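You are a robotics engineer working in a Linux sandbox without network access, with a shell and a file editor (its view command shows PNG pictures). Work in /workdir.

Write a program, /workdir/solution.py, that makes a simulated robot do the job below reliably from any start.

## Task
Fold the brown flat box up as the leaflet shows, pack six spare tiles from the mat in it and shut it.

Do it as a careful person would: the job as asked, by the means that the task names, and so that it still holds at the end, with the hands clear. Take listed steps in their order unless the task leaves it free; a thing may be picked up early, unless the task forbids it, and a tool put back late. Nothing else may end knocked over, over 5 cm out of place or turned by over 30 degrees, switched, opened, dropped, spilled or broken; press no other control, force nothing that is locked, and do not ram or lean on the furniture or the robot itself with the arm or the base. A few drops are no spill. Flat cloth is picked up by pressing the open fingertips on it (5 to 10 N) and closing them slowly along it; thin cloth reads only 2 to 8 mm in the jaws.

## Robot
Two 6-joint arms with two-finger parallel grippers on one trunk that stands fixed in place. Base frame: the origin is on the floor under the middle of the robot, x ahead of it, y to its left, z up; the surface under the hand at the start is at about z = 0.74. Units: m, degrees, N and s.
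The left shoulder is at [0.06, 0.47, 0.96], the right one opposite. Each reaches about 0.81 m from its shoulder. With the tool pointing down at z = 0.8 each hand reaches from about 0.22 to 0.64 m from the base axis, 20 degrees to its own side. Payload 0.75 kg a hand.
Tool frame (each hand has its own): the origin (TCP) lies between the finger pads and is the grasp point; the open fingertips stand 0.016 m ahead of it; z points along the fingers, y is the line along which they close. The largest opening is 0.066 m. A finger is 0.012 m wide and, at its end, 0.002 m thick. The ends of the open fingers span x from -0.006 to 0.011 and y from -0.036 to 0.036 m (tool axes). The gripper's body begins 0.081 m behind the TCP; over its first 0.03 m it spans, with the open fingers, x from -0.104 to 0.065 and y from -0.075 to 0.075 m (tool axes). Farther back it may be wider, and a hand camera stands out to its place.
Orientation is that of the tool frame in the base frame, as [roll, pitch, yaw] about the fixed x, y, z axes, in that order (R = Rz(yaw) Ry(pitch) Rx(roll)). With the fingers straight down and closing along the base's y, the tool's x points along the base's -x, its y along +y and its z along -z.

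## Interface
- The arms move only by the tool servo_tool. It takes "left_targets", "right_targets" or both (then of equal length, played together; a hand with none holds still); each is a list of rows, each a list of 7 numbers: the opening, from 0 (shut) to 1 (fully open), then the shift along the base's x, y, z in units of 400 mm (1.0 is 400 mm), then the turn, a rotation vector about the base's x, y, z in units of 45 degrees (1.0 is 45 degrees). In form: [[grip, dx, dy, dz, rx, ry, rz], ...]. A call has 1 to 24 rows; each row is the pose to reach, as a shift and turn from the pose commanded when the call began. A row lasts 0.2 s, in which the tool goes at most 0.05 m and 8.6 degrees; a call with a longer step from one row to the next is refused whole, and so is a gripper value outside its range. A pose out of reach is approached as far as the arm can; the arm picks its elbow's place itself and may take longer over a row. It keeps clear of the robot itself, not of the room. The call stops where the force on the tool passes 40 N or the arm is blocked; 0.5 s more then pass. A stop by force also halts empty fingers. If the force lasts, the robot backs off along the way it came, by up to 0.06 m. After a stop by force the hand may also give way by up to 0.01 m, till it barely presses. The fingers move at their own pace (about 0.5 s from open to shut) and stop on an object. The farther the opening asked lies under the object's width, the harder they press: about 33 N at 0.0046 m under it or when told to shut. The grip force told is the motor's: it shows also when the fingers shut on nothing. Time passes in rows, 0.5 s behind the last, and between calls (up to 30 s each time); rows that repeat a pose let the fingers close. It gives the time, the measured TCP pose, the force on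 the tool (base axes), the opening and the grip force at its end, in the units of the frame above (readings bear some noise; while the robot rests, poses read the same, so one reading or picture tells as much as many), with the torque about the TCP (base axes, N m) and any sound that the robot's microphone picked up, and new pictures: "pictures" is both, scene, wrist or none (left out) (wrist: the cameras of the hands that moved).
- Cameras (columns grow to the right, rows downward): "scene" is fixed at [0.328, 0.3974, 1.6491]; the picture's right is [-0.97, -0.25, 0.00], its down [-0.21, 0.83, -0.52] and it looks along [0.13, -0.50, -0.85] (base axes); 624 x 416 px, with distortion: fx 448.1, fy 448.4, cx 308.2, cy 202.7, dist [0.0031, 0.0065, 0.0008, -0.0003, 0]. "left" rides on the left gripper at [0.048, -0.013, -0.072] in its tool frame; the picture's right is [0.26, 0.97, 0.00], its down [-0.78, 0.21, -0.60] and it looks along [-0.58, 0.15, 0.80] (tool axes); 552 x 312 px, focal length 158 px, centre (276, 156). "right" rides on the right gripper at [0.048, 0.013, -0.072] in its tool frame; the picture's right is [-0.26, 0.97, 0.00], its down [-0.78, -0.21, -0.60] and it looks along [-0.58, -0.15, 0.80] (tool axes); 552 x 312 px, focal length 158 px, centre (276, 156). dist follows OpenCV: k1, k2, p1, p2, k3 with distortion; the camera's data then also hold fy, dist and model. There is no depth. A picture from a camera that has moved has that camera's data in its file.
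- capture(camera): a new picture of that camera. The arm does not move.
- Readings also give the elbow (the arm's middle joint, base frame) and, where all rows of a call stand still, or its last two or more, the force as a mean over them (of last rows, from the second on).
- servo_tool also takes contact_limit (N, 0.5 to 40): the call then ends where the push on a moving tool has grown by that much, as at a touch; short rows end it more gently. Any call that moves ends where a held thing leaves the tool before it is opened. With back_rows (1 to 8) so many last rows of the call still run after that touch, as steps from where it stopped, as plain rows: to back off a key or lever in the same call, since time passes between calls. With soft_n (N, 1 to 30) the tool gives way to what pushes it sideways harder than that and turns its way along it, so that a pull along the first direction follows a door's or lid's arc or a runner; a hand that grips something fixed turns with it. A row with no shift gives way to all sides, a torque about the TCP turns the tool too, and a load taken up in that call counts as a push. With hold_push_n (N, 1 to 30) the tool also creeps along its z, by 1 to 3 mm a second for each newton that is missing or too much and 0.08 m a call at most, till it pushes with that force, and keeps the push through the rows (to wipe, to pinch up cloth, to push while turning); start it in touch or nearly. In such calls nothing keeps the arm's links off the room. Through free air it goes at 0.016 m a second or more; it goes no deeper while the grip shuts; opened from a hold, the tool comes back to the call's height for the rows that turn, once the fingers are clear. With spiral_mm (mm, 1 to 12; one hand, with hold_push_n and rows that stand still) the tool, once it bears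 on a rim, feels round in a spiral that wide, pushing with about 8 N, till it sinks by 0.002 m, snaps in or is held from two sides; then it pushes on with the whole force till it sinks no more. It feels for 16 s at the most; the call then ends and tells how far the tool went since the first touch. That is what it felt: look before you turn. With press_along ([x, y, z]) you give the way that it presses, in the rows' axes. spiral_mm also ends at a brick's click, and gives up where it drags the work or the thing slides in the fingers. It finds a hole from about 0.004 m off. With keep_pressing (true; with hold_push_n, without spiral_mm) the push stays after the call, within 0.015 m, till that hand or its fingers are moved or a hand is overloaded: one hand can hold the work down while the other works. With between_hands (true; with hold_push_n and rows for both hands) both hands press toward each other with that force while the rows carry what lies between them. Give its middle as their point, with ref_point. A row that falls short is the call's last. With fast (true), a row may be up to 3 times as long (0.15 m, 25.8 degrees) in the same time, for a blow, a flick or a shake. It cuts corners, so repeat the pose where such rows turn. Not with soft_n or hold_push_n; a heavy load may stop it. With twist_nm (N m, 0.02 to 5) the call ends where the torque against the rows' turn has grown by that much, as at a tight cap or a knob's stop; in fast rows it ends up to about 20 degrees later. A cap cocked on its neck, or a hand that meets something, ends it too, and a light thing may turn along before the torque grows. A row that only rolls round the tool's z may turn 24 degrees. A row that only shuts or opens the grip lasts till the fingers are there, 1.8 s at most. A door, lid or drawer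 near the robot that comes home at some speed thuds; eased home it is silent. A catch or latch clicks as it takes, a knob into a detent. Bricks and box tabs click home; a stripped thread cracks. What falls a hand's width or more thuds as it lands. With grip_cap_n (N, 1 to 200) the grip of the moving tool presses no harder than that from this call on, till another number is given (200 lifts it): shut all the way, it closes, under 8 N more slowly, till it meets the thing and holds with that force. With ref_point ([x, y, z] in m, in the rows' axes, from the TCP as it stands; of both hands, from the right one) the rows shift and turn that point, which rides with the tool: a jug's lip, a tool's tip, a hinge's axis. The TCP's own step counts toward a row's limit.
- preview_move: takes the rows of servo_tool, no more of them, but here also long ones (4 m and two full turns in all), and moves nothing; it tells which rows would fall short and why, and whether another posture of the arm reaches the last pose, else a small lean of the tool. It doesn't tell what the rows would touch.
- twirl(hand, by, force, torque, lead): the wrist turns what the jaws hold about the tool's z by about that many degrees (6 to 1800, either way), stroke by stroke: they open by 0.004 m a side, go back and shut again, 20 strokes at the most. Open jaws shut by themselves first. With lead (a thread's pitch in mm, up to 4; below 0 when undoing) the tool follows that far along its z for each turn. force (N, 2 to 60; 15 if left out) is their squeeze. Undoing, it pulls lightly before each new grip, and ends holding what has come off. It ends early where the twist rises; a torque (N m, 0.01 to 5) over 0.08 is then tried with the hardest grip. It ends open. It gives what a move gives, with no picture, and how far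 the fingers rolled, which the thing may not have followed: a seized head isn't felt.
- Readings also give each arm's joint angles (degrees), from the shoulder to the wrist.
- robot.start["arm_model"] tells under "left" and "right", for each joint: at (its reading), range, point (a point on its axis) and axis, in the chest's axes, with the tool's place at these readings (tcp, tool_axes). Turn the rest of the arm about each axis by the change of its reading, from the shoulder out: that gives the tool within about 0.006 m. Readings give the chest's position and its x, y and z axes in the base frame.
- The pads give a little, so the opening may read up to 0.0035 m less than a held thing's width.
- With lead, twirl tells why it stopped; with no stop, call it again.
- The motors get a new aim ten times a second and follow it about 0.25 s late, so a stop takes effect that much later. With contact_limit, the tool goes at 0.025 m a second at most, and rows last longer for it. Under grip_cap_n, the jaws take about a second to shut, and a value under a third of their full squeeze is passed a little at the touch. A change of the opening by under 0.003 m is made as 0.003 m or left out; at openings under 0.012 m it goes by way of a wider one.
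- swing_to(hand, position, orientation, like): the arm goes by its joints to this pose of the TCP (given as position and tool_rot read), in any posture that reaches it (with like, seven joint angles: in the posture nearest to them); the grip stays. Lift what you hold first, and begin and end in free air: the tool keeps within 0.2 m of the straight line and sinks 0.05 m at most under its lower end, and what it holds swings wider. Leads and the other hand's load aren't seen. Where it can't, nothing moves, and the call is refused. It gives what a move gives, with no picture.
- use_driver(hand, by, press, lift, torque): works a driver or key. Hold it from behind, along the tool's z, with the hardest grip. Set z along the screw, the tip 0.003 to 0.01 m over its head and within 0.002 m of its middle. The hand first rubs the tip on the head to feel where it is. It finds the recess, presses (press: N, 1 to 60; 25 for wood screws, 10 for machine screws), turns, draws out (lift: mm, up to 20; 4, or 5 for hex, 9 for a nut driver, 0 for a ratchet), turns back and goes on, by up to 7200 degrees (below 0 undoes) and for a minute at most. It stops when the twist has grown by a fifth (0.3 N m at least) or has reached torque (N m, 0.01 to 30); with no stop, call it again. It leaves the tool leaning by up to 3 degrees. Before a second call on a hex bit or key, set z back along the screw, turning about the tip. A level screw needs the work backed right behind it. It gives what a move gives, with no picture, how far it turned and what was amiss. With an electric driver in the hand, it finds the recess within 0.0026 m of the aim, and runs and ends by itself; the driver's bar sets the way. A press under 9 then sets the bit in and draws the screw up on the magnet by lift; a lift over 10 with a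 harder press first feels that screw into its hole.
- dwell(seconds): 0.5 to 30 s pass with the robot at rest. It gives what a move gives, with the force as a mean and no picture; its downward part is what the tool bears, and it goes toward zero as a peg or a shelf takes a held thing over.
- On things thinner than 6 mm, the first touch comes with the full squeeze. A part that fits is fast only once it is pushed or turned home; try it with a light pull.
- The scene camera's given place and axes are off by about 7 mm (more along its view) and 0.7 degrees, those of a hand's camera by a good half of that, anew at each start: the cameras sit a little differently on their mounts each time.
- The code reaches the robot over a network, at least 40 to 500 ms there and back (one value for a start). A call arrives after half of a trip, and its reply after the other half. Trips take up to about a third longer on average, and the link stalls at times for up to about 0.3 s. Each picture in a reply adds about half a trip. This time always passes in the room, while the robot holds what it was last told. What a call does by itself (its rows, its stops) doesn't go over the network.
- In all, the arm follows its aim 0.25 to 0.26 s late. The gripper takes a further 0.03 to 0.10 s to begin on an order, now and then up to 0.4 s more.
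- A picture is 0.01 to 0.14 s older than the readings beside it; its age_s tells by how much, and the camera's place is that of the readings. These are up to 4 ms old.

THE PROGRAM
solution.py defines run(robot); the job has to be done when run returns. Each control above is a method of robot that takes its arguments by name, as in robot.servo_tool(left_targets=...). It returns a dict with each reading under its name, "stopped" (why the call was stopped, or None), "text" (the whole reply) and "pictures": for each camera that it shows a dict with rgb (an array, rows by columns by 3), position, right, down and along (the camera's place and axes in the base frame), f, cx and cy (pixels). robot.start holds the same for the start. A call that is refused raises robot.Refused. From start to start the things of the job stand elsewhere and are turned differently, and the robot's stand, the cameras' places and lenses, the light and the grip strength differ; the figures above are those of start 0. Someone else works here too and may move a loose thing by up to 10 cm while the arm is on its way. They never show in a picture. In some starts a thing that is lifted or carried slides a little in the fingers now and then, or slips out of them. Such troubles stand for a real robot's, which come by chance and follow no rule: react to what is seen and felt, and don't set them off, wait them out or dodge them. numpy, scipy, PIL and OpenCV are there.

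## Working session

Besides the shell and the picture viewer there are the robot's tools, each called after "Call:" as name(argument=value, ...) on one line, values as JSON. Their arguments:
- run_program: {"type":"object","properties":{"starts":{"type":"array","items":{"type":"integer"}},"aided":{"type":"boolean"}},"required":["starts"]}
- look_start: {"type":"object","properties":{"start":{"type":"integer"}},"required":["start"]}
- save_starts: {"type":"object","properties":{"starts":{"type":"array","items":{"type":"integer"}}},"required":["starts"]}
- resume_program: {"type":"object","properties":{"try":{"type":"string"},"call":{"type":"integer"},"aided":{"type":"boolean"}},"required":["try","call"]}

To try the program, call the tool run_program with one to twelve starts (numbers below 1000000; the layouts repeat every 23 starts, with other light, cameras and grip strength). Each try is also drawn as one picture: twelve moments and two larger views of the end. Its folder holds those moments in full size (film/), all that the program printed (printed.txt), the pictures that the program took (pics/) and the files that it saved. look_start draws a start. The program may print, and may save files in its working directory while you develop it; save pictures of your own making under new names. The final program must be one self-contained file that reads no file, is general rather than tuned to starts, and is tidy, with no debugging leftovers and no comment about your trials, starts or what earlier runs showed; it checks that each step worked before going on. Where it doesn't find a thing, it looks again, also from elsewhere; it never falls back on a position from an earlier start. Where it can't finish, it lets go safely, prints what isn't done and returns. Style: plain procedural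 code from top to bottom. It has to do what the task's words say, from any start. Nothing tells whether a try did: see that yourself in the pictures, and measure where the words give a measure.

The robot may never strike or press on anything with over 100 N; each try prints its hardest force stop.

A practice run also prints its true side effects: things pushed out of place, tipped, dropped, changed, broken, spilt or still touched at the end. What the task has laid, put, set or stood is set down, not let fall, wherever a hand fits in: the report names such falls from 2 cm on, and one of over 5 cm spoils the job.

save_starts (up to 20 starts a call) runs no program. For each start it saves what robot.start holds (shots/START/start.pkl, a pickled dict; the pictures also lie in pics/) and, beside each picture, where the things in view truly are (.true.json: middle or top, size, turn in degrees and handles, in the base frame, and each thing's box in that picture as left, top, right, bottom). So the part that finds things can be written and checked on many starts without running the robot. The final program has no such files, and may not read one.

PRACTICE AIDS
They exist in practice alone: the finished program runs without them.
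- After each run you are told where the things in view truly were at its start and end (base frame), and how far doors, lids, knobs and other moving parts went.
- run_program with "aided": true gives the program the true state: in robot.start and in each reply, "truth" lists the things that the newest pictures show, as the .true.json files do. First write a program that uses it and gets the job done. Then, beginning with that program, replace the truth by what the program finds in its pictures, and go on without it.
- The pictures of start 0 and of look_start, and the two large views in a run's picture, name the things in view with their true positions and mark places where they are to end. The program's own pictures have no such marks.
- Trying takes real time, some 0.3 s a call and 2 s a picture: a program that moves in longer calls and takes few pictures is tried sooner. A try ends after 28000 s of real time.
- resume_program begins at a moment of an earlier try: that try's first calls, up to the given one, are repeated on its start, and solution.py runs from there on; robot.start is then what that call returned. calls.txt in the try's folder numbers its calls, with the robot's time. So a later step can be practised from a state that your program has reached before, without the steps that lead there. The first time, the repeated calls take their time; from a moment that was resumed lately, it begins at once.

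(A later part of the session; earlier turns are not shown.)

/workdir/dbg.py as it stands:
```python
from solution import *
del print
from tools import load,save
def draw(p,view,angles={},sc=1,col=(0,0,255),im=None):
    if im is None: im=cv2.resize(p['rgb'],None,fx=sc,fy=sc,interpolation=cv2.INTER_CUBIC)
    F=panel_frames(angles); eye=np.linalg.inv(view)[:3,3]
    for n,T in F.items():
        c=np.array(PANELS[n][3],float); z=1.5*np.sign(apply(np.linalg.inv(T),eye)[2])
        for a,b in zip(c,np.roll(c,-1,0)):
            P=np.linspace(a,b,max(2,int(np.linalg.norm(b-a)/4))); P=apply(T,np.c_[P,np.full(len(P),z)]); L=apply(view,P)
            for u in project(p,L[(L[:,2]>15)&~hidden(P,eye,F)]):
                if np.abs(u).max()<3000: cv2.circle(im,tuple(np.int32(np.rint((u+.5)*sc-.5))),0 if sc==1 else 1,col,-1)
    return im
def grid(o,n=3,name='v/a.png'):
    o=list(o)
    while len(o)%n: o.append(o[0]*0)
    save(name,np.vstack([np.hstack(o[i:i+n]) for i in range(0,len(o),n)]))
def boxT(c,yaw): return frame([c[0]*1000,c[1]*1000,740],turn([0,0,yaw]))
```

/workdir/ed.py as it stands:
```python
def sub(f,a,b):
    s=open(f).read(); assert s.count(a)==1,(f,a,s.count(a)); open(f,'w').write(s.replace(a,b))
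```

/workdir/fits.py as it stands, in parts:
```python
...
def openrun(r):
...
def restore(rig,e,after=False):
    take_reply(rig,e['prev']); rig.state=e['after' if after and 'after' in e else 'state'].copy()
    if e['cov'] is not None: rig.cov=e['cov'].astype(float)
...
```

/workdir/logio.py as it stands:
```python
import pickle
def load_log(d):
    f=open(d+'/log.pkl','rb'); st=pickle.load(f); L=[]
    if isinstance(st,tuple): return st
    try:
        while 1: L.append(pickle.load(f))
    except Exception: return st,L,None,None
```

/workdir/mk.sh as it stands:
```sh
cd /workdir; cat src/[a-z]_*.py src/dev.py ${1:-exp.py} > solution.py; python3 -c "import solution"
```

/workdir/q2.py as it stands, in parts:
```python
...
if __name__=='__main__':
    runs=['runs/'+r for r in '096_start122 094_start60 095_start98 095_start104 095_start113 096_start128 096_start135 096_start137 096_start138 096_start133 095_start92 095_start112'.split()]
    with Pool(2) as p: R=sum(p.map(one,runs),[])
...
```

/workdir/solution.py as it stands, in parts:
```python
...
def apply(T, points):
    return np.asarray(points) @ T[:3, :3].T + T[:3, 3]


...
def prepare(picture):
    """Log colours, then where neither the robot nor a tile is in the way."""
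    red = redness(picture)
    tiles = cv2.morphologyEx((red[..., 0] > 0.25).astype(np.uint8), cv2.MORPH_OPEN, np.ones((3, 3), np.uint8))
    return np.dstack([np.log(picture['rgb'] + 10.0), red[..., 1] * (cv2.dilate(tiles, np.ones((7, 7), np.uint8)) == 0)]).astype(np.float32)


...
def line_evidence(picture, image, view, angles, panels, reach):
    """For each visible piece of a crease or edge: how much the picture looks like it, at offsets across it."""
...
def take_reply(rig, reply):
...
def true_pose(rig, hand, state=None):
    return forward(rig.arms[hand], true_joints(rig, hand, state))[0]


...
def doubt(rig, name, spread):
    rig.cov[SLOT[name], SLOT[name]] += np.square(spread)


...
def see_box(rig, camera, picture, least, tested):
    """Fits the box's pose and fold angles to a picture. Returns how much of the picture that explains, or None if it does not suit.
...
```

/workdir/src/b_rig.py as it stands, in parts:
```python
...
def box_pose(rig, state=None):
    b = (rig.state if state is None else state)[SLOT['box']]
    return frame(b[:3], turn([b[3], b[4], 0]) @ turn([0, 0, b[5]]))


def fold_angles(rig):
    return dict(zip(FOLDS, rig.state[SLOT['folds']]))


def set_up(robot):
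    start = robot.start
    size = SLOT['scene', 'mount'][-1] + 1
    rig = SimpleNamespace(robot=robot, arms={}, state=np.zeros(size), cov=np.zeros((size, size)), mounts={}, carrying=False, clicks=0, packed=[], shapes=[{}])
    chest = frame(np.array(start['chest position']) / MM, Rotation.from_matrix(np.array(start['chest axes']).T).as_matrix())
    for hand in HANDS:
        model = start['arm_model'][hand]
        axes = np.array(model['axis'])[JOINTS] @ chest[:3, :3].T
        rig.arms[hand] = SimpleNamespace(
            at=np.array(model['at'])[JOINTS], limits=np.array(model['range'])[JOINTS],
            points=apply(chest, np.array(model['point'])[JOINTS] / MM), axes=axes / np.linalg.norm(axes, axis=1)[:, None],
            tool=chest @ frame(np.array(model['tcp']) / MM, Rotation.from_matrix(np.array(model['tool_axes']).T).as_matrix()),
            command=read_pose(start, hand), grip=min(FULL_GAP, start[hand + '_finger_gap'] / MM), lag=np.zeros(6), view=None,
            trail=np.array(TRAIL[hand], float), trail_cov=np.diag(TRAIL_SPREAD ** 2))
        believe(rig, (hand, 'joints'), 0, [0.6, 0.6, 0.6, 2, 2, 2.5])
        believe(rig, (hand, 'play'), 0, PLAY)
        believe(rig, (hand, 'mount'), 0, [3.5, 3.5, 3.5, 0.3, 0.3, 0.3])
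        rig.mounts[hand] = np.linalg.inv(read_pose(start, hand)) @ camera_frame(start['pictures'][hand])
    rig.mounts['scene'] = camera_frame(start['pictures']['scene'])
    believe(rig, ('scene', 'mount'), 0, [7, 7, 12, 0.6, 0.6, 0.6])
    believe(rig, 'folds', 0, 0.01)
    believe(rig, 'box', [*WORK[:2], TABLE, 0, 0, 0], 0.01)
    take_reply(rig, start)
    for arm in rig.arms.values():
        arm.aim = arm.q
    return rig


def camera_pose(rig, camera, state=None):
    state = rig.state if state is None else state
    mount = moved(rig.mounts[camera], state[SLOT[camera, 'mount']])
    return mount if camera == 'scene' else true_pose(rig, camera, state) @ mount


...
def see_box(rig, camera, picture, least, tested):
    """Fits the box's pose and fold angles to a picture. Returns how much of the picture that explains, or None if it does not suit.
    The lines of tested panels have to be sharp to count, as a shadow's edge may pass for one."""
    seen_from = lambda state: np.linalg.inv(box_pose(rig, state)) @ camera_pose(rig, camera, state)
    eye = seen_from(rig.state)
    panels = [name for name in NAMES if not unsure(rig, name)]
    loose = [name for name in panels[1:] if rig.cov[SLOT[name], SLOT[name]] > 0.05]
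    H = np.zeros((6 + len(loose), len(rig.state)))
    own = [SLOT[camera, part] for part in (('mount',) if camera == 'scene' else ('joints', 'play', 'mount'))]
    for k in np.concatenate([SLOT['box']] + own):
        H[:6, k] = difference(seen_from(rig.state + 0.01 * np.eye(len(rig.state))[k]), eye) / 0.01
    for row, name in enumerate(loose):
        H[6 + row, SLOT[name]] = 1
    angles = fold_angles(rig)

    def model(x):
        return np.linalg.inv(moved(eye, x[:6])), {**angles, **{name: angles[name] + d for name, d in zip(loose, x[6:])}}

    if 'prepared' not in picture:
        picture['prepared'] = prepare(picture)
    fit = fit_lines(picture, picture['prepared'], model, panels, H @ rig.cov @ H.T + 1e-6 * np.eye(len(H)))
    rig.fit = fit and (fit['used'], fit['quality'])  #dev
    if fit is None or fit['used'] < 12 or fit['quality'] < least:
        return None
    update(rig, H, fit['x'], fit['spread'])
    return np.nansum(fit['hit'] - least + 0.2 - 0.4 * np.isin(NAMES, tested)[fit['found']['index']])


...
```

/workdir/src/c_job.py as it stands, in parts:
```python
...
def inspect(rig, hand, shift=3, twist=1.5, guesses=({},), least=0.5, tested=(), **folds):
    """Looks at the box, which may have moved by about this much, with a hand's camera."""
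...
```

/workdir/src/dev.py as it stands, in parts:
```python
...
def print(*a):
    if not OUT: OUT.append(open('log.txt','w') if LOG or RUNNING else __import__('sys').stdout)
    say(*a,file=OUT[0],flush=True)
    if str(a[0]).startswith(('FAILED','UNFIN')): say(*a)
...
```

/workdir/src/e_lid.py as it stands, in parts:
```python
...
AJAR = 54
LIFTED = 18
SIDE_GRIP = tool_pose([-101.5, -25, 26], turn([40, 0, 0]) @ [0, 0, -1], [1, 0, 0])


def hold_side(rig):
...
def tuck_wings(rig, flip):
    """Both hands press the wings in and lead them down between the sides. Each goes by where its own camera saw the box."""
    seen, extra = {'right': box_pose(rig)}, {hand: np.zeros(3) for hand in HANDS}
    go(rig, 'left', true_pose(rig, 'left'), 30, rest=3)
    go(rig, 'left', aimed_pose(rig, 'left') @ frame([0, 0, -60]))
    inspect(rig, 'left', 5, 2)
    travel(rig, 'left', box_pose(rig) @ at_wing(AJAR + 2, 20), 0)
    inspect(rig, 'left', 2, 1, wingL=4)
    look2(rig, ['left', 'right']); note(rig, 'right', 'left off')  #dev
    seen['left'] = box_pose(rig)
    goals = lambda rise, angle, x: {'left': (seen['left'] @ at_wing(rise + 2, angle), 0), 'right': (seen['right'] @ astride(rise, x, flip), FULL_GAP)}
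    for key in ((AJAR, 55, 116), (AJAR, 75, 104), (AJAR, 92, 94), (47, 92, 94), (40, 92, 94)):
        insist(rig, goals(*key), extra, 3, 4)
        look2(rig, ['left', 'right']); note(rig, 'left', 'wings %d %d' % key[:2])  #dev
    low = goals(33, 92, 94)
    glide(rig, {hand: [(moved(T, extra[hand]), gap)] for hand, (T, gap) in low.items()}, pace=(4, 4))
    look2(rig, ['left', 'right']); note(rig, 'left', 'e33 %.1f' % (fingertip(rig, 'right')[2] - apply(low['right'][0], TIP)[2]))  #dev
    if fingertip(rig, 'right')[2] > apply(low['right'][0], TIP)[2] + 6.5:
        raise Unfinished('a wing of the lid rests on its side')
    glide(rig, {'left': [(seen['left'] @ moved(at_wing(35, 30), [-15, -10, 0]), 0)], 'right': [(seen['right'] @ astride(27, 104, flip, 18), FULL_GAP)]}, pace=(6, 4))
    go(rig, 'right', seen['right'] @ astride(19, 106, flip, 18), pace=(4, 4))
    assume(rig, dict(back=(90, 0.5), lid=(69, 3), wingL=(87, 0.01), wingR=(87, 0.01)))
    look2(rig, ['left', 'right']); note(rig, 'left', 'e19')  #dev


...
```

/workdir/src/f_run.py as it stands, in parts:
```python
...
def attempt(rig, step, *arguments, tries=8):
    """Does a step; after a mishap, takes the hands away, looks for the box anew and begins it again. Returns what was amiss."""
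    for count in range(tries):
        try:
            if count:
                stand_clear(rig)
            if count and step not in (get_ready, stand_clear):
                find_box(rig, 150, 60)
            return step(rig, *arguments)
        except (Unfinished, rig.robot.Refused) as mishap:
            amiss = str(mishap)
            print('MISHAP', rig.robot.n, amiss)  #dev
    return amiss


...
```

```bash
cd /workdir && cat > q3.py <<'E'
from fits import *
o=[]
for run,n in (('096_start122',None),('094_start60',None),('095_start98',None),('096_start133',None)):
    rig,L=openrun(run)
    E=[e for e in L if e.get('fit') and 'right' in e['r']['pictures'] and 'box' not in e['guesses'][0]]
    e=E[1]; im=e['r']['pictures']['right']['rgb']; print(run,e['n'],e['fit'],np.percentile(im[:100,200:350].reshape(-1,3),[10,50,90],axis=0).tolist())
    o.append(cv2.resize(im[...,::-1],None,fx=1.5,fy=1.5,interpolation=cv2.INTER_CUBIC))
cv2.imwrite('v/a.png',np.vstack([np.hstack(o[:2]),np.hstack(o[2:])]))
E
python3 q3.py
```

```text
096_start122 20 (73, 0.466172611150675) [[186.0, 149.0, 101.0], [241.0, 197.0, 140.0], [255.0, 218.0, 157.0]]
094_start60 23 (88, 0.522808147148879) [[167.0, 144.0, 107.0], [181.0, 155.0, 118.0], [194.0, 166.0, 128.0]]
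095_start98 20 (89, 0.5487478912236594) [[150.0, 115.0, 80.0], [162.0, 126.0, 88.0], [174.0, 136.0, 97.0]]
096_start133 23 (88, 0.6452311915120515) [[130.0, 118.0, 93.0], [186.0, 175.0, 143.0], [194.0, 183.0, 150.0]]
```

View /workdir/v/a.png

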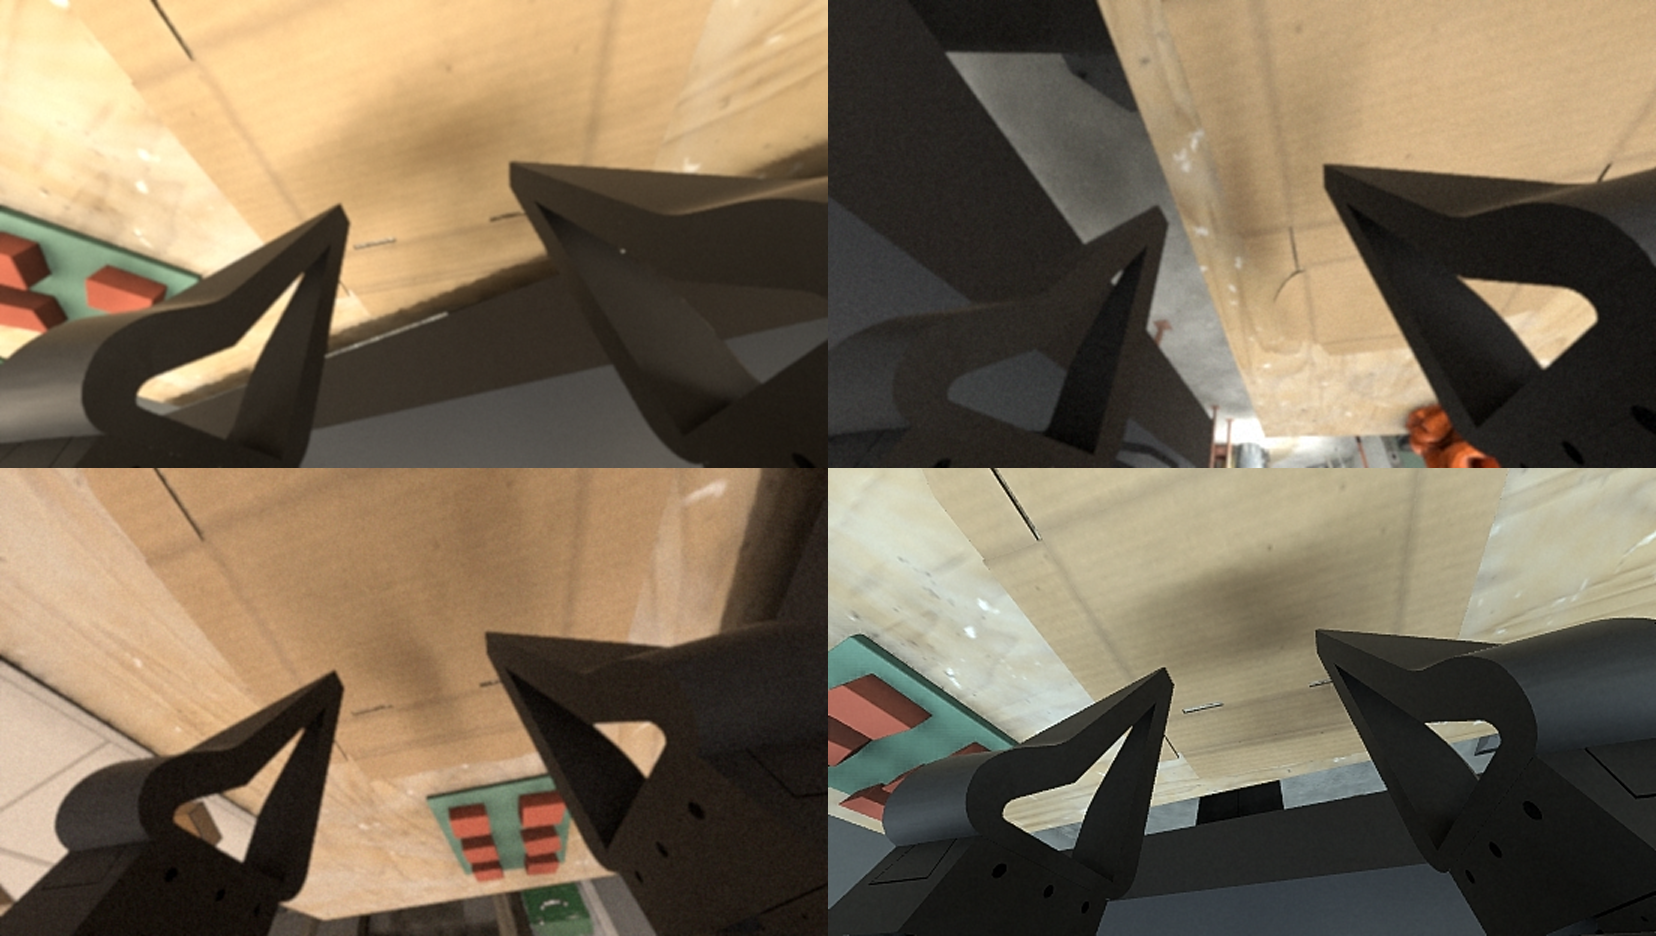

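```bash
cd /workdir && grep -E "slot|MISHAP|SABOT|tile \[" runs/096_start118/log.txt | tail -14 | cut -c1-330; grep -B12 -A3 "NOFIT 1056" runs/096_start138/log.txt | cut -c1-200; grep -B4 -A3 "NOFIT 510" runs/096_start131/log.txt | cut -c1-200; python3 - <<'E'
from fits import *
o=[]
for run,ns in (('096_start118',None),('096_start138',[1056]),('096_start131',[510]),('096_start137',[1050])):
    rig,L=openrun(run)
    if ns is None:
        E=[e for e in L if e['n']>917 and 'right' in e['r'].get('pictures',{})]; print([(e['n'],e.get('fit')) for e in E[:8]]); ns=[E[2]['n'],E[3]['n'],E[-1]['n']]
    for e in L:
        if e['n'] in ns:
            restore(rig,e,True)
            for cam,p in e['r']['pictures'].items():
                im=draw(p,np.linalg.inv(camera_pose(rig,cam))@box_pose(rig),fold_angles(rig),1) if '118' not in run else p['rgb'][...,::-1].copy()
                cv2.putText(im,'%s %d'%(run[9:],e['n']),(3,18),0,.6,(0,0,255),2); o.append(im)
grid(o,3)
E
```

```text
SABOTAGE None
MISHAP 854 a move was cut short: stopped in row 1 (right hand): the force on the tool passed its limit at 40 N (the readings are from after the stop); the commanded pose is now the measured one
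876  slot  4 seen [(0, -19), (55, 41), (55, -22), (-3, 52), (-58, 41)] true [(51, 44, 12, 0), (-60, 44, 12, 0), (-6, 55, 12, 180), (51, -18, 12, 0), (-4, -15, 12, 0)]
886  slot  5 seen [(-1, -19), (0, 45), (55, 41), (55, -21), (-58, 41)] true [(51, 45, 12, 0), (-59, 44, 12, 0), (-2, 49, 12, 180), (52, -17, 12, 0), (-4, -14, 12, 0)]
   tile [398.  208.  -41.6   8. ]
   tile [ 326.   -79.  -145.1    1.5]
SABOTAGE (25, -25, 55)
MISHAP 917 sabotage
929  slot  5 seen [(0, 45), (55, 41), (-59, 42), (56, -21), (-1, -19)] true [(51, 45, 12, 0), (-60, 45, 12, 0), (-2, 49, 12, 180), (51, -17, 12, 0), (-4, -14, 12, 0), (25, -24, 30, 0)]
MISHAP 957 only 5 tiles are in the box, and no other is in sight
969  slot  5 seen [(55, 41), (0, 45), (-59, 41), (56, -21), (-1, -19)] true [(51, 46, 12, 0), (-60, 45, 12, 0), (-2, 50, 12, 180), (51, -16, 12, 0), (-4, -13, 12, 0), (25, -23, 30, 0)]
MISHAP 1000 only 5 tiles are in the box, and no other is in sight
1012  slot  5 seen [(55, 42), (0, 46), (-59, 42), (56, -21), (-1, -18)] true [(51, 46, 12, 0), (-59, 45, 12, 0), (-2, 50, 12, 180), (52, -16, 12, 0), (-4, -13, 12, 0), (26, -23, 30, 0)]
MISHAP 1038 only 5 tiles are in the box, and no other is in sight
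984 t1880 lowered F [-1 -4  6] gap 44.4/23 tip [ -73 -152    7]  box[ 7 -4]+0 t0
997 t1904 gripped F [0 1 6] gap 44.4/22 tip [ -71 -153    7]  box[ 7 -4]+0 t0
   tile [360.  -44.  215.7   1.5]
1002 t1915 lowered F [-1  0  7] gap 44.4/22 tip [-56 -18  10]  box[ 7 -4]+0 t0
1008  slot  6 seen [(57, -20), (-2, -21), (54, 38), (-57, 37), (-60, -21), (0, 39)] true [(51, 44, 12, 0), (-56, 43, 12, 0), (0, 46, 12, 0), (56, -13, 12, 0), (-3, -14, 12, 0), (-59, -14, 12, 0)]
MARK 1008 STEP 13 shutting the lid t1922
1016 t1941 moved F [ 2  0 -2] gap 61.8/0 tip [102  -4  81]  box[ 4 -4]+0 t0
1027 t1966 held F [ 1 13 16] gap 2.2/33 tip [-101  -26   28]  box[-1 -1]-1 t0
1037 t1983 pinch F [-2  2  0] gap 2.2/14 tip [  1 265  19] tuck=65(64) box[ 0 -5]+1 t0
1041 t1991 lifted F [9 4 2] gap 2.2/14 tip [  2 106 190] tuck=52(64) lid=13(0) bearL=88(83) box[ 2 -6]+2 t0
1044 t1998 rest F [ 1 -1 -3] gap 40.3/0 tip [  1 207 169] tuck=59(63) bearL=84(83) box[5 0]+0 t0
1053 t2019 leaned F [-3  2  0] gap 65.9/0 tip [107  11 121] wingR=68(69) box[ 3 -2]+0 t0
   NOFIT 1056 (41, 0.4136716225267836)
   NOFIT 1057 (45, 0.380758000489841)
MISHAP 1057 the box was lost from sight
   FIX 1074 wingR 68 60
495 t778 lean F [12 -2 26] gap 45.0/9 tip [ 98 186  18] wingR=59(10) box[1 0]+0 t0
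496 t780 lean F [14 -3 29] gap 41.8/8 tip [ 94 187  20] wingR=72(10) box[1 0]+0 t0
497 t781 lean F [16 -2 29] gap 41.8/8 tip [ 94 187  20]  box[1 0]+0 t0
   FIX 502 wingR 37 50
   NOFIT 510 (10, 0.7369763617625684)
   NOFIT 511 (10, 0.7547752509897274)
MISHAP 511 the box was lost from sight
   FIX 526 wingR 37 0
[(925, (55, 0.8502242044140109)), (926, (108, 0.8095956027795206)), (928, (103, 0.8397549604668534)), (929, None), (951, None), (955, None), (957, None), (965, (55, 0.8511443910221892))]
```

View /workdir/v/a.png

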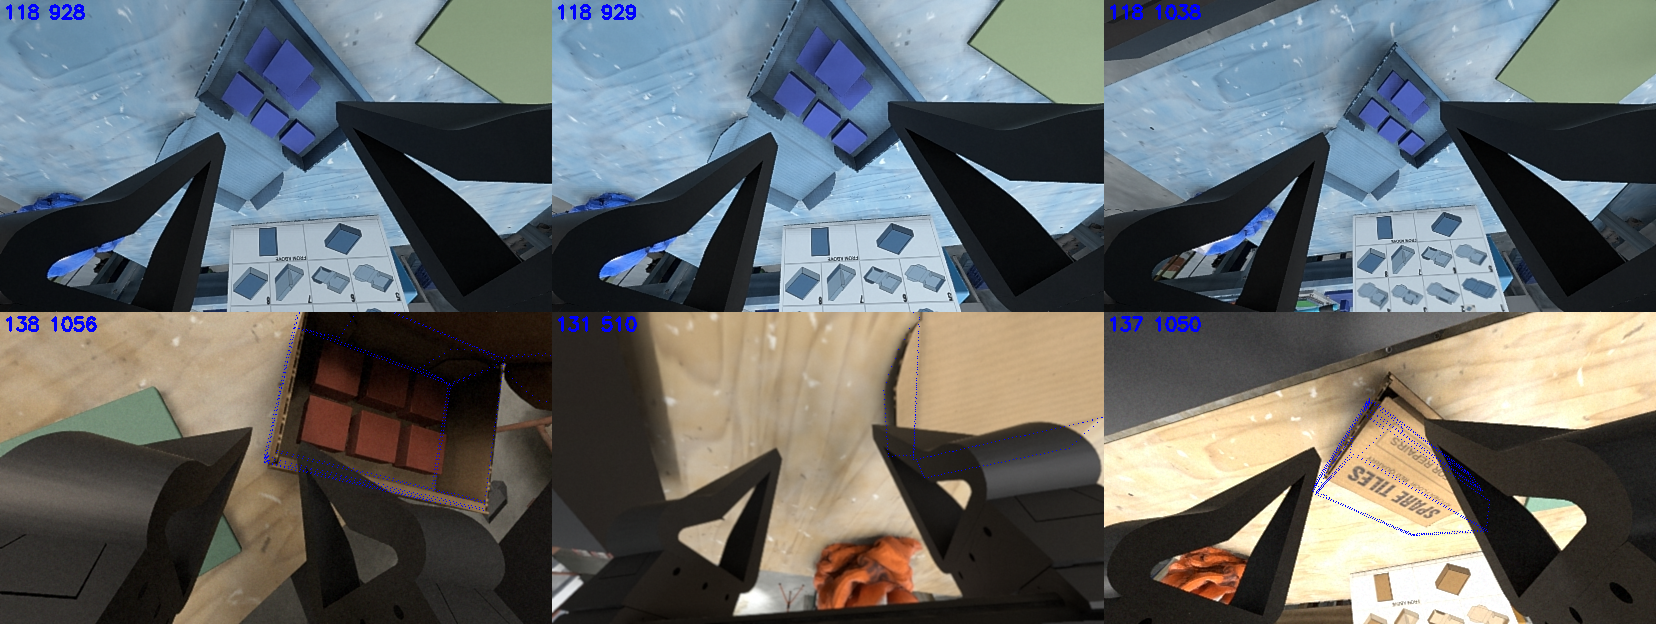

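```bash
cd /workdir && grep -A9 "MISHAP 1022" runs/096_start125/log.txt | cut -c1-260 | head -12; python3 - <<'E'
from ed import sub
sub('src/b_rig.py',"carrying=False, clicks=0, packed=[], shapes=[{}])","carrying=False, clicks=0, packed=[], shapes=[{}], leeway=0)")
sub('src/b_rig.py',"fit['used'] < 12 or fit['quality'] < least:","fit['used'] < 8 or fit['quality'] < least - rig.leeway:")
sub('src/f_run.py','''    """Does a step; after a mishap, takes the hands away, looks for the box anew and begins it again. Returns what was amiss."""
    for count in range(tries):
        try:''','''    """Does a step; after a mishap, takes the hands away, looks for the box anew and begins it again, content with fainter lines.
    Returns what was amiss."""
    for count in range(tries):
        rig.leeway = 0.04 * min(count, 3)
        try:''')
sub('src/e_lid.py',"    inspect(rig, 'left', 5, 2)\n","    inspect(rig, 'left', 5, 2, least=IN_SHADE)\n")
sub('src/e_lid.py',"inspect(rig, 'left', 2, 1, wingL=4)","inspect(rig, 'left', 2, 1, least=IN_SHADE, wingL=4)")
sub('src/e_lid.py',"LIFTED = 18\n","LIFTED = 18\n# In the lid's shade the box's lines are faint: a fit this good will do there.\nIN_SHADE = 0.36\n")
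E
python3 - <<'E'
import sys; sys.path.insert(0,'/workdir')
from logio import *
import glob
# qualities of the left camera's looks in the lid stage
for run in sorted(glob.glob('/workdir/runs/096*'))[4:]:
    st,L,_,_=load_log(run); E=[e for e in L if e.get('fit') and 'left' in e['r'].get('pictures',{}) and e['n']>850]
    print(run[-3:],[(e['n'],e['fit'][0],round(e['fit'][1],2)) for e in E])
E
which black autopep8 yapf pyflakes; python3 -c "import pycodestyle" ; python3 --version
```

```text
MISHAP 1022 a move was cut short: stopped in row 20 (right hand): the held thing left the tool; the commanded pose is now the measured one
1035  slot  5 seen [(54, 38), (-56, 39), (2, 40), (7, -19), (59, -20), (-59, -121)] true [(66, 33, 12, 0), (-42, 33, 12, 0), (14, 36, 12, 0), (69, -24, 12, 0), (19, -22, 12, 0)]
1051 t1753 gripped F [0 0 9] gap 44.4/23 tip [ -57 -119    6]  box[-11  -4]+0 t0
   tile [368.  -79.  -35.    1.5]
1054 t1760 lowered F [ 0  1 10] gap 44.4/23 tip [-56 -17   9]  box[-11  -4]+0 t0
1059  slot  6 seen [(54, 38), (-56, 38), (1, 41), (6, -19), (58, -20), (-59, -19)] true [(65, 32, 12, 0), (-42, 32, 12, 0), (14, 36, 12, 0), (69, -24, 12, 0), (18, -23, 12, 0), (-45, -25, 12, 0)]
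MARK 1059 STEP 13 shutting the lid t1766
1067 t1782 moved F [ 0  0 -3] gap 62.3/0 tip [100  -3  80]  box[-15  -3]+0 t0
1076 t1803 held F [ 0  7 16] gap 2.4/29 tip [-101  -24   29] sideL=91(89) box[-18  -1]-3 t0
1085 t1816 pinch F [ 1 -1  5] gap 2.4/12 tip [  0 265  20] tuck=64(80) box[-17  -4]+1 t0
125 [(1071, 78, 0.73), (1103, 42, 0.71), (1108, 61, 0.69), (1140, 38, 0.76)]
128 [(1039, 66, 0.79), (1068, 30, 0.74), (1072, 62, 0.8), (1103, 40, 0.76)]
129 [(913, 78, 0.72), (943, 46, 0.69), (948, 60, 0.79), (1000, 41, 0.79)]
131 [(977, 72, 0.78), (1009, 36, 0.79), (1014, 60, 0.82), (1074, 66, 0.72), (1091, 35, 0.78), (1095, 65, 0.77), (1133, 38, 0.76)]
133 [(977, 78, 0.8), (1008, 34, 0.81), (1013, 64, 0.86), (1069, 39, 0.77)]
135 [(933, 69, 0.74), (968, 31, 0.62), (973, 59, 0.71), (1027, 56, 0.7), (1042, 18, 0.72), (1047, 68, 0.72), (1082, 40, 0.76)]
137 [(938, 87, 0.82), (969, 55, 0.82), (974, 59, 0.85), (1009, 57, 0.84)]
138 [(1022, 66, 0.79), (1056, 41, 0.41), (1057, 45, 0.38), (1079, 60, 0.69), (1095, 43, 0.75), (1099, 49, 0.81), (1139, 41, 0.8)]
Python 3.13.15which: no black in (/usr/local/sbin:/usr/local/bin:/usr/sbin:/usr/bin:/sbin:/bin)
which: no autopep8 in (/usr/local/sbin:/usr/local/bin:/usr/sbin:/usr/bin:/sbin:/bin)
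which: no yapf in (/usr/local/sbin:/usr/local/bin:/usr/sbin:/usr/bin:/sbin:/bin)
which: no pyflakes in (/usr/local/sbin:/usr/local/bin:/usr/sbin:/usr/bin:/sbin:/bin)
Traceback (most recent call last):
  File "<string>", line 1, in <module>
    import pycodestyle
ModuleNotFoundError: No module named 'pycodestyle'
```

```bash
cd /workdir && sh mk.sh && python3 - <<'E'
from fits import *
import solution as S
rig,L=openrun('096_start138'); rig.robot=None; o=[]
for n in (1056,1095):
    e=[e for e in L if e['n']==n][0]; p=e['r']['pictures']['left']
    print([ (t['name'][15:],t.get('now'),t.get('tilt')) for t in e['r']['truth'] if 'box' in t['name']], [t['centre'] for t in e['r']['truth'] if t['name']=='brown flat box'])
    restore(rig,e); b=rig.state.copy(); print({k:round(v) for k,v in fold_angles(rig).items()}, b[:6])
    g=dict(p,rgb=(255*(p['rgb']/255.)**.6).astype(np.uint8))
    o.append(draw(g,np.linalg.inv(camera_pose(rig,'left'))@box_pose(rig),fold_angles(rig),1.5))
    S.see_box(rig,'left',p,0,()); print(rig.fit,(rig.state-b)[:6],np.sqrt(np.diag(rig.cov))[:6])
    o.append(draw(g,np.linalg.inv(camera_pose(rig,'left'))@box_pose(rig),fold_angles(rig),1.5))
grid(o,2)
E
```

```text
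[('', None, 0), ('inside', None, None), ('right lid wing', 68.0, None), ('left front ear', 89.5, None), ('left side', 89.9, None), ('left lid wing', 56.9, None), ('right side', 89.5, None), ('wall top', 93.2, None), ('lid', 34.0, None), ('lid flap', 59.2, None)] [[0.356, -0.171, 0.741]]
{'front': 90, 'rim': 87, 'inner': 93, 'back': 89, 'lid': 36, 'tuck': 62, 'sideR': 89, 'fearR': 90, 'bearR': 84, 'wingR': 69, 'sideL': 89, 'fearL': 90, 'bearL': 83, 'wingL': 54} [ 359.6 -166.8  739.7   -0.    -0.   218.9]
(41, 0.41366139572229055) [ 0.5 -9.2 -0.   0.  -0.   2.5] [2.4 2.1 0.3 0.  0.  0.7]
[('', None, 0), ('inside', None, None), ('right lid wing', 68.0, None), ('left side', 90.6, None), ('left lid wing', 56.9, None), ('lid', 35.5, None), ('lid flap', 59.2, None), ('right side', 89.6, None), ('wall top', 93.9, None), ('front wall', 89.3, None)] [[0.345, -0.173, 0.741]]
{'front': 90, 'rim': 87, 'inner': 93, 'back': 89, 'lid': 37, 'tuck': 66, 'sideR': 89, 'fearR': 90, 'bearR': 84, 'wingR': 63, 'sideL': 89, 'fearL': 90, 'bearL': 83, 'wingL': 60} [ 348.6 -167.8  739.8   -0.    -0.   219.8]
(43, 0.754219149749554) [-9.1 -6.1  0.   0.   0.   1.1] [2.1 1.5 0.3 0.  0.  0.4]
```

View /workdir/v/a.png

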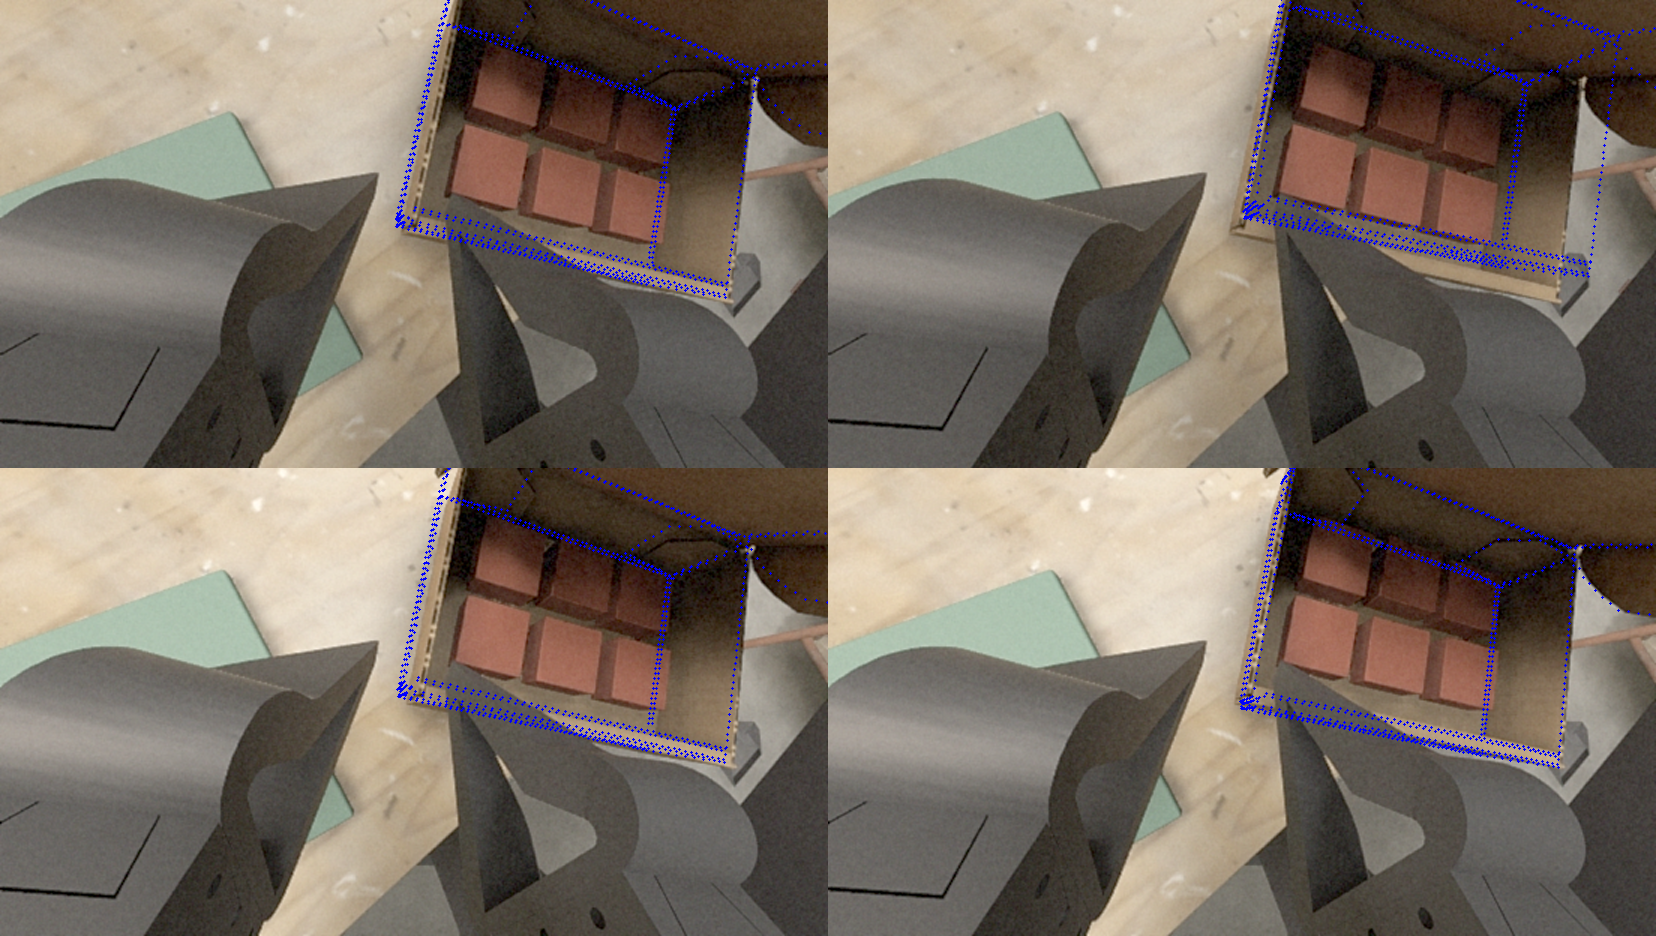

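```bash
cd /workdir && cp src_bak_096/e_lid.py src/e_lid.py && sh mk.sh && cat > q4.py <<'E'
from fits import *
import solution as S
from multiprocessing import Pool
_f=S.fit_lines
def one(run):
    rig,L=openrun(run); rig.robot=None; out=[]
    for e in L:
        if e.get('fit') and 'after' in e and len(e['guesses'])==1 and not e['guesses'][0] and (e['fit'][1]<.5 or e['n']%9==0):
            (cam,p),=e['r']['pictures'].items(); r=[]
            for reach in (24,10,6):
                restore(rig,e); b=rig.state.copy(); S.fit_lines=lambda *a:_f(*a,reach)
                S.see_box(rig,cam,p,0,()); r.append((rig.fit and round(rig.fit[1],2),(rig.state-b)[[0,1,5]].round(1).tolist()))
            out.append((run,e['n'],cam,r))
    return out
with Pool(2) as p: R=sum(p.map(one,['096_start138','096_start137','095_start100','095_start95','094_start58','095_start109','096_start131','096_start116']),[])
for r in R:
    q=[x[0] or 0 for x in r[3]]
    if q[0]<.5 or max(q)-q[0]>.04: print(*r)
print(len(R))
E
python3 q4.py
```

```text
096_start138 1056 left [(0.41, [0.5, -9.2, 2.5]), (0.41, [-0.9, -9.8, 0.5]), (0.44, [8.0, -13.2, -0.5])]
096_start138 1057 left [(0.38, [-4.7, -12.3, 2.7]), (0.48, [6.2, -19.8, 1.5]), (0.46, [5.6, -19.8, 2.2])]
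095_start100 1168 left [(0.39, [-5.5, 12.2, 0.6]), (0.44, [-0.9, 15.0, 1.9]), (0.43, [-3.5, 13.5, 1.2])]
095_start95 1160 left [(0.49, [-9.5, -1.2, 0.3]), (0.65, [-6.1, 1.6, 1.0]), (0.69, [-6.2, 1.5, 1.1])]
095_start95 1161 left [(0.4, [10.2, -17.2, 11.7]), (0.33, [-6.6, -27.9, 4.2]), (0.55, [-6.4, 1.6, 2.0])]
094_start58 1422 left [(0.76, [-1.1, 0.6, -0.4]), (0.82, [-3.2, 4.2, 1.1]), (0.82, [-3.4, 3.9, 1.2])]
095_start109 1322 right [(0.4, [0.3, -6.0, 4.1]), (0.4, [0.3, -6.0, 4.1]), (0.4, [0.3, -6.0, 4.2])]
095_start109 1444 right [(0.44, [0.9, -6.0, 3.8]), (0.44, [1.0, -5.6, 3.6]), (0.44, [0.7, -5.8, 3.7])]
65
```

```bash
cd /workdir && python3 - <<'E'
from fits import *
import solution as S
rig,L=openrun('096_start138'); rig.robot=None; o=[]
for n in (1056,1095):
    e=[e for e in L if e['n']==n][0]; p=e['r']['pictures']['left']
    restore(rig,e); im=S.prepare(p)
    g=(255*(p['rgb']/255.)**.6).astype(np.uint8); g[im[...,3]<.5]//=np.array([2,1,3],np.uint8)
    view=np.linalg.inv(camera_pose(rig,'left'))@box_pose(rig)
    f=S.line_evidence(p,im,view,fold_angles(rig),S.NAMES,10)
    g=cv2.resize(g[...,::-1],None,fx=2.6,fy=2.6)
    for c,s,ix in zip(f['centre'],f['score'],f['index']):
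        mid=s[len(s)//2]
        cv2.circle(g,tuple(np.rint((c+.5)*2.6).astype(int).tolist()),3,(255,0,255) if np.isnan(mid) else (0,int(255*np.nanmax(s[len(s)//2-4:len(s)//2+5])),255),-1)
    o.append(g[:600,600:])
cv2.imwrite('v/a.png',np.hstack(o))
E
```

```text
(no output)
```

View /workdir/v/a.png

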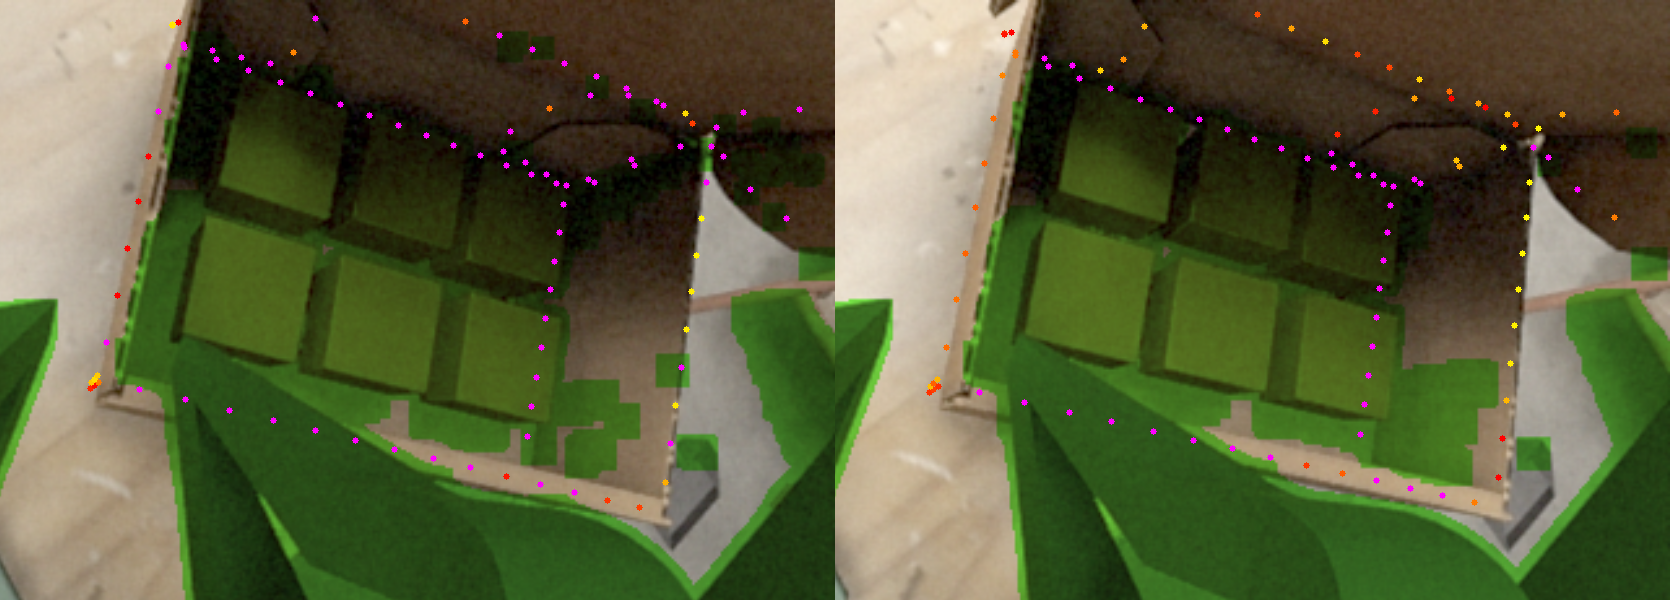

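```bash
cd /workdir && cat > q5.py <<'E'
from fits import *
import solution as S,re
from multiprocessing import Pool
def one(run):
    rig,L=openrun(run); rig.robot=None; out=[]
    offs=[int(l.split()[0]) for l in open(run+'/log.txt') if ' left off ' in l]
    for n in offs:
        E=[e for e in L if e.get('fit') and 'left' in e['r']['pictures'] and n-12<e['n']<=n]
        if len(E)<2: continue
        a,b=E[-2:]
        restore(rig,a)
        for e in L:
            if a['n']<e['n']<b['n'] and 'left_position' in e['r']: S.take_reply(rig,e['r'])
        S.doubt(rig,'wingL',4)
        S.see_box(rig,'left',b['r']['pictures']['left'],0,())
        rel=lambda st:S.apply(np.linalg.inv(box_pose(rig,st))@S.true_pose(rig,'left',st),S.TIP)
        out.append('%s %d first %.2f second %.2f alone %.2f tipdiff %s corr2 %s corr_alone %s'%(run[5:],n,a['fit'][1],b['fit'][1],rig.fit[1],(rel(rig.state)-rel(b['after'])).round(1),(rel(b['state'])-rel(b['after'])).round(),(rel(a['state'])-rel(b['after'])).round()))
    return out
with Pool(2) as p:
    for r in sum(p.map(one,sorted(glob.glob('runs/09[56]*'))),[]): print(r)
E
python3 q5.py
```

```text
095_start100 973 first 0.74 second 0.77 alone 0.74 tipdiff [0.2 0.2 0. ] corr2 [ 0. -5.  6.] corr_alone [ 6. -6.  6.]
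095_start100 1055 first 0.64 second 0.62 alone 0.70 tipdiff [ 0.8 12.5 -1.9] corr2 [ 1. -3.  2.] corr_alone [5. 3. 2.]
095_start100 1133 first 0.52 second 0.55 alone 0.60 tipdiff [ 8.  29.8  3. ] corr2 [3. 6. 3.] corr_alone [ 9. 17.  4.]
095_start101 966 first 0.75 second 0.85 alone 0.81 tipdiff [-2.  -8.3  3.2] corr2 [ 0. -1.  3.] corr_alone [ 2. -9.  4.]
095_start104 1052 first 0.82 second 0.81 alone 0.84 tipdiff [ 1.5  2.9 -2.3] corr2 [-3. -3.  0.] corr_alone [ 5. -5.  1.]
095_start107 1359 first 0.71 second 0.78 alone 0.75 tipdiff [10.3 10.3 -4.5] corr2 [ 0.  1. -3.] corr_alone [11. -1. -2.]
095_start108 1140 first 0.77 second 0.80 alone 0.80 tipdiff [0.6 0.2 0. ] corr2 [ 2. -6.  4.] corr_alone [ 5. -7.  4.]
095_start110 1105 first 0.79 second 0.81 alone 0.81 tipdiff [ 1.4  0.7 -0.1] corr2 [-3. -2.  5.] corr_alone [ 5. -3.  5.]
095_start112 1039 first 0.76 second 0.79 alone 0.79 tipdiff [ 0.8  0.8 -0.5] corr2 [-5. -3.  4.] corr_alone [ 4. -7.  5.]
095_start113 1033 first 0.74 second 0.77 alone 0.82 tipdiff [ 0.4 -0.3  0.2] corr2 [-4. -4.  0.] corr_alone [  1. -10.   2.]
095_start92 943 first 0.65 second 0.78 alone 0.77 tipdiff [ 0.1  0.4 -0. ] corr2 [-1. -1.  5.] corr_alone [-1. -3.  6.]
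095_start95 1096 first 0.81 second 0.71 alone 0.70 tipdiff [ 1.9  0.9 -0.6] corr2 [-5. -6. -0.] corr_alone [  1. -16.   1.]
095_start95 1205 first 0.59 second 0.58 alone 0.59 tipdiff [-1.5 -0.5 -0.1] corr2 [ 0. -2.  1.] corr_alone [ 1. -3.  2.]
095_start95 1281 first 0.58 second 0.62 alone 0.70 tipdiff [-1.9  6.8 -0.5] corr2 [2. 3. 0.] corr_alone [ 3.  5. -0.]
095_start95 1365 first 0.53 second 0.64 alone 0.60 tipdiff [ -4.  -32.    5.4] corr2 [ 2. -8.  5.] corr_alone [  2. -21.   6.]
095_start98 1015 first 0.75 second 0.86 alone 0.87 tipdiff [ 1.   4.6 -2.6] corr2 [1. 1. 3.] corr_alone [ 3. -5.  2.]
096_start116 1030 first 0.77 second 0.76 alone 0.79 tipdiff [-0.8  0.5 -0.4] corr2 [ 1. -2.  7.] corr_alone [ 4. -4.  7.]
096_start120 950 first 0.74 second 0.81 alone 0.83 tipdiff [1.1 0.1 0.2] corr2 [-4. -5.  1.] corr_alone [  7. -13.   2.]
096_start125 1110 first 0.71 second 0.69 alone 0.75 tipdiff [ 1.  -7.8 -0.8] corr2 [1. 0. 3.] corr_alone [ 6. -2.  3.]
096_start128 1074 first 0.74 second 0.80 alone 0.77 tipdiff [ 0.3  2.  -0.3] corr2 [ 3. -4.  5.] corr_alone [ 6. -7.  6.]
096_start129 950 first 0.69 second 0.79 alone 0.78 tipdiff [ 0.2 -0.3 -0.2] corr2 [-2. -3.  4.] corr_alone [ 4. -9.  5.]
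096_start131 1016 first 0.79 second 0.82 alone 0.81 tipdiff [ 0.2  0.2 -0.1] corr2 [-2. -7.  4.] corr_alone [ 8. -8.  5.]
096_start131 1097 first 0.78 second 0.77 alone 0.68 tipdiff [  0.2 -10.3   0.3] corr2 [-1. -0.  2.] corr_alone [  6. -10.   2.]
096_start133 1015 first 0.81 second 0.86 alone 0.86 tipdiff [ 0.2 -0.4 -0.1] corr2 [-4. -2.  5.] corr_alone [-0. -8.  5.]
096_start135 975 first 0.62 second 0.71 alone 0.78 tipdiff [ 3.5 18.8 -6. ] corr2 [-1. -1.  1.] corr_alone [ 7. 10.  2.]
096_start135 1049 first 0.72 second 0.72 alone 0.73 tipdiff [-0.1 -1.2 -0. ] corr2 [-0. -1.  4.] corr_alone [ 7. -5.  4.]
096_start137 976 first 0.82 second 0.85 alone 0.90 tipdiff [ 1.   3.3 -1.9] corr2 [-0. -0.  1.] corr_alone [ 8. -2.  1.]
096_start138 1101 first 0.75 second 0.81 alone 0.80 tipdiff [ 1.4 -1.  -0.2] corr2 [-5.  2.  3.] corr_alone [ 7. -1.  4.]
```

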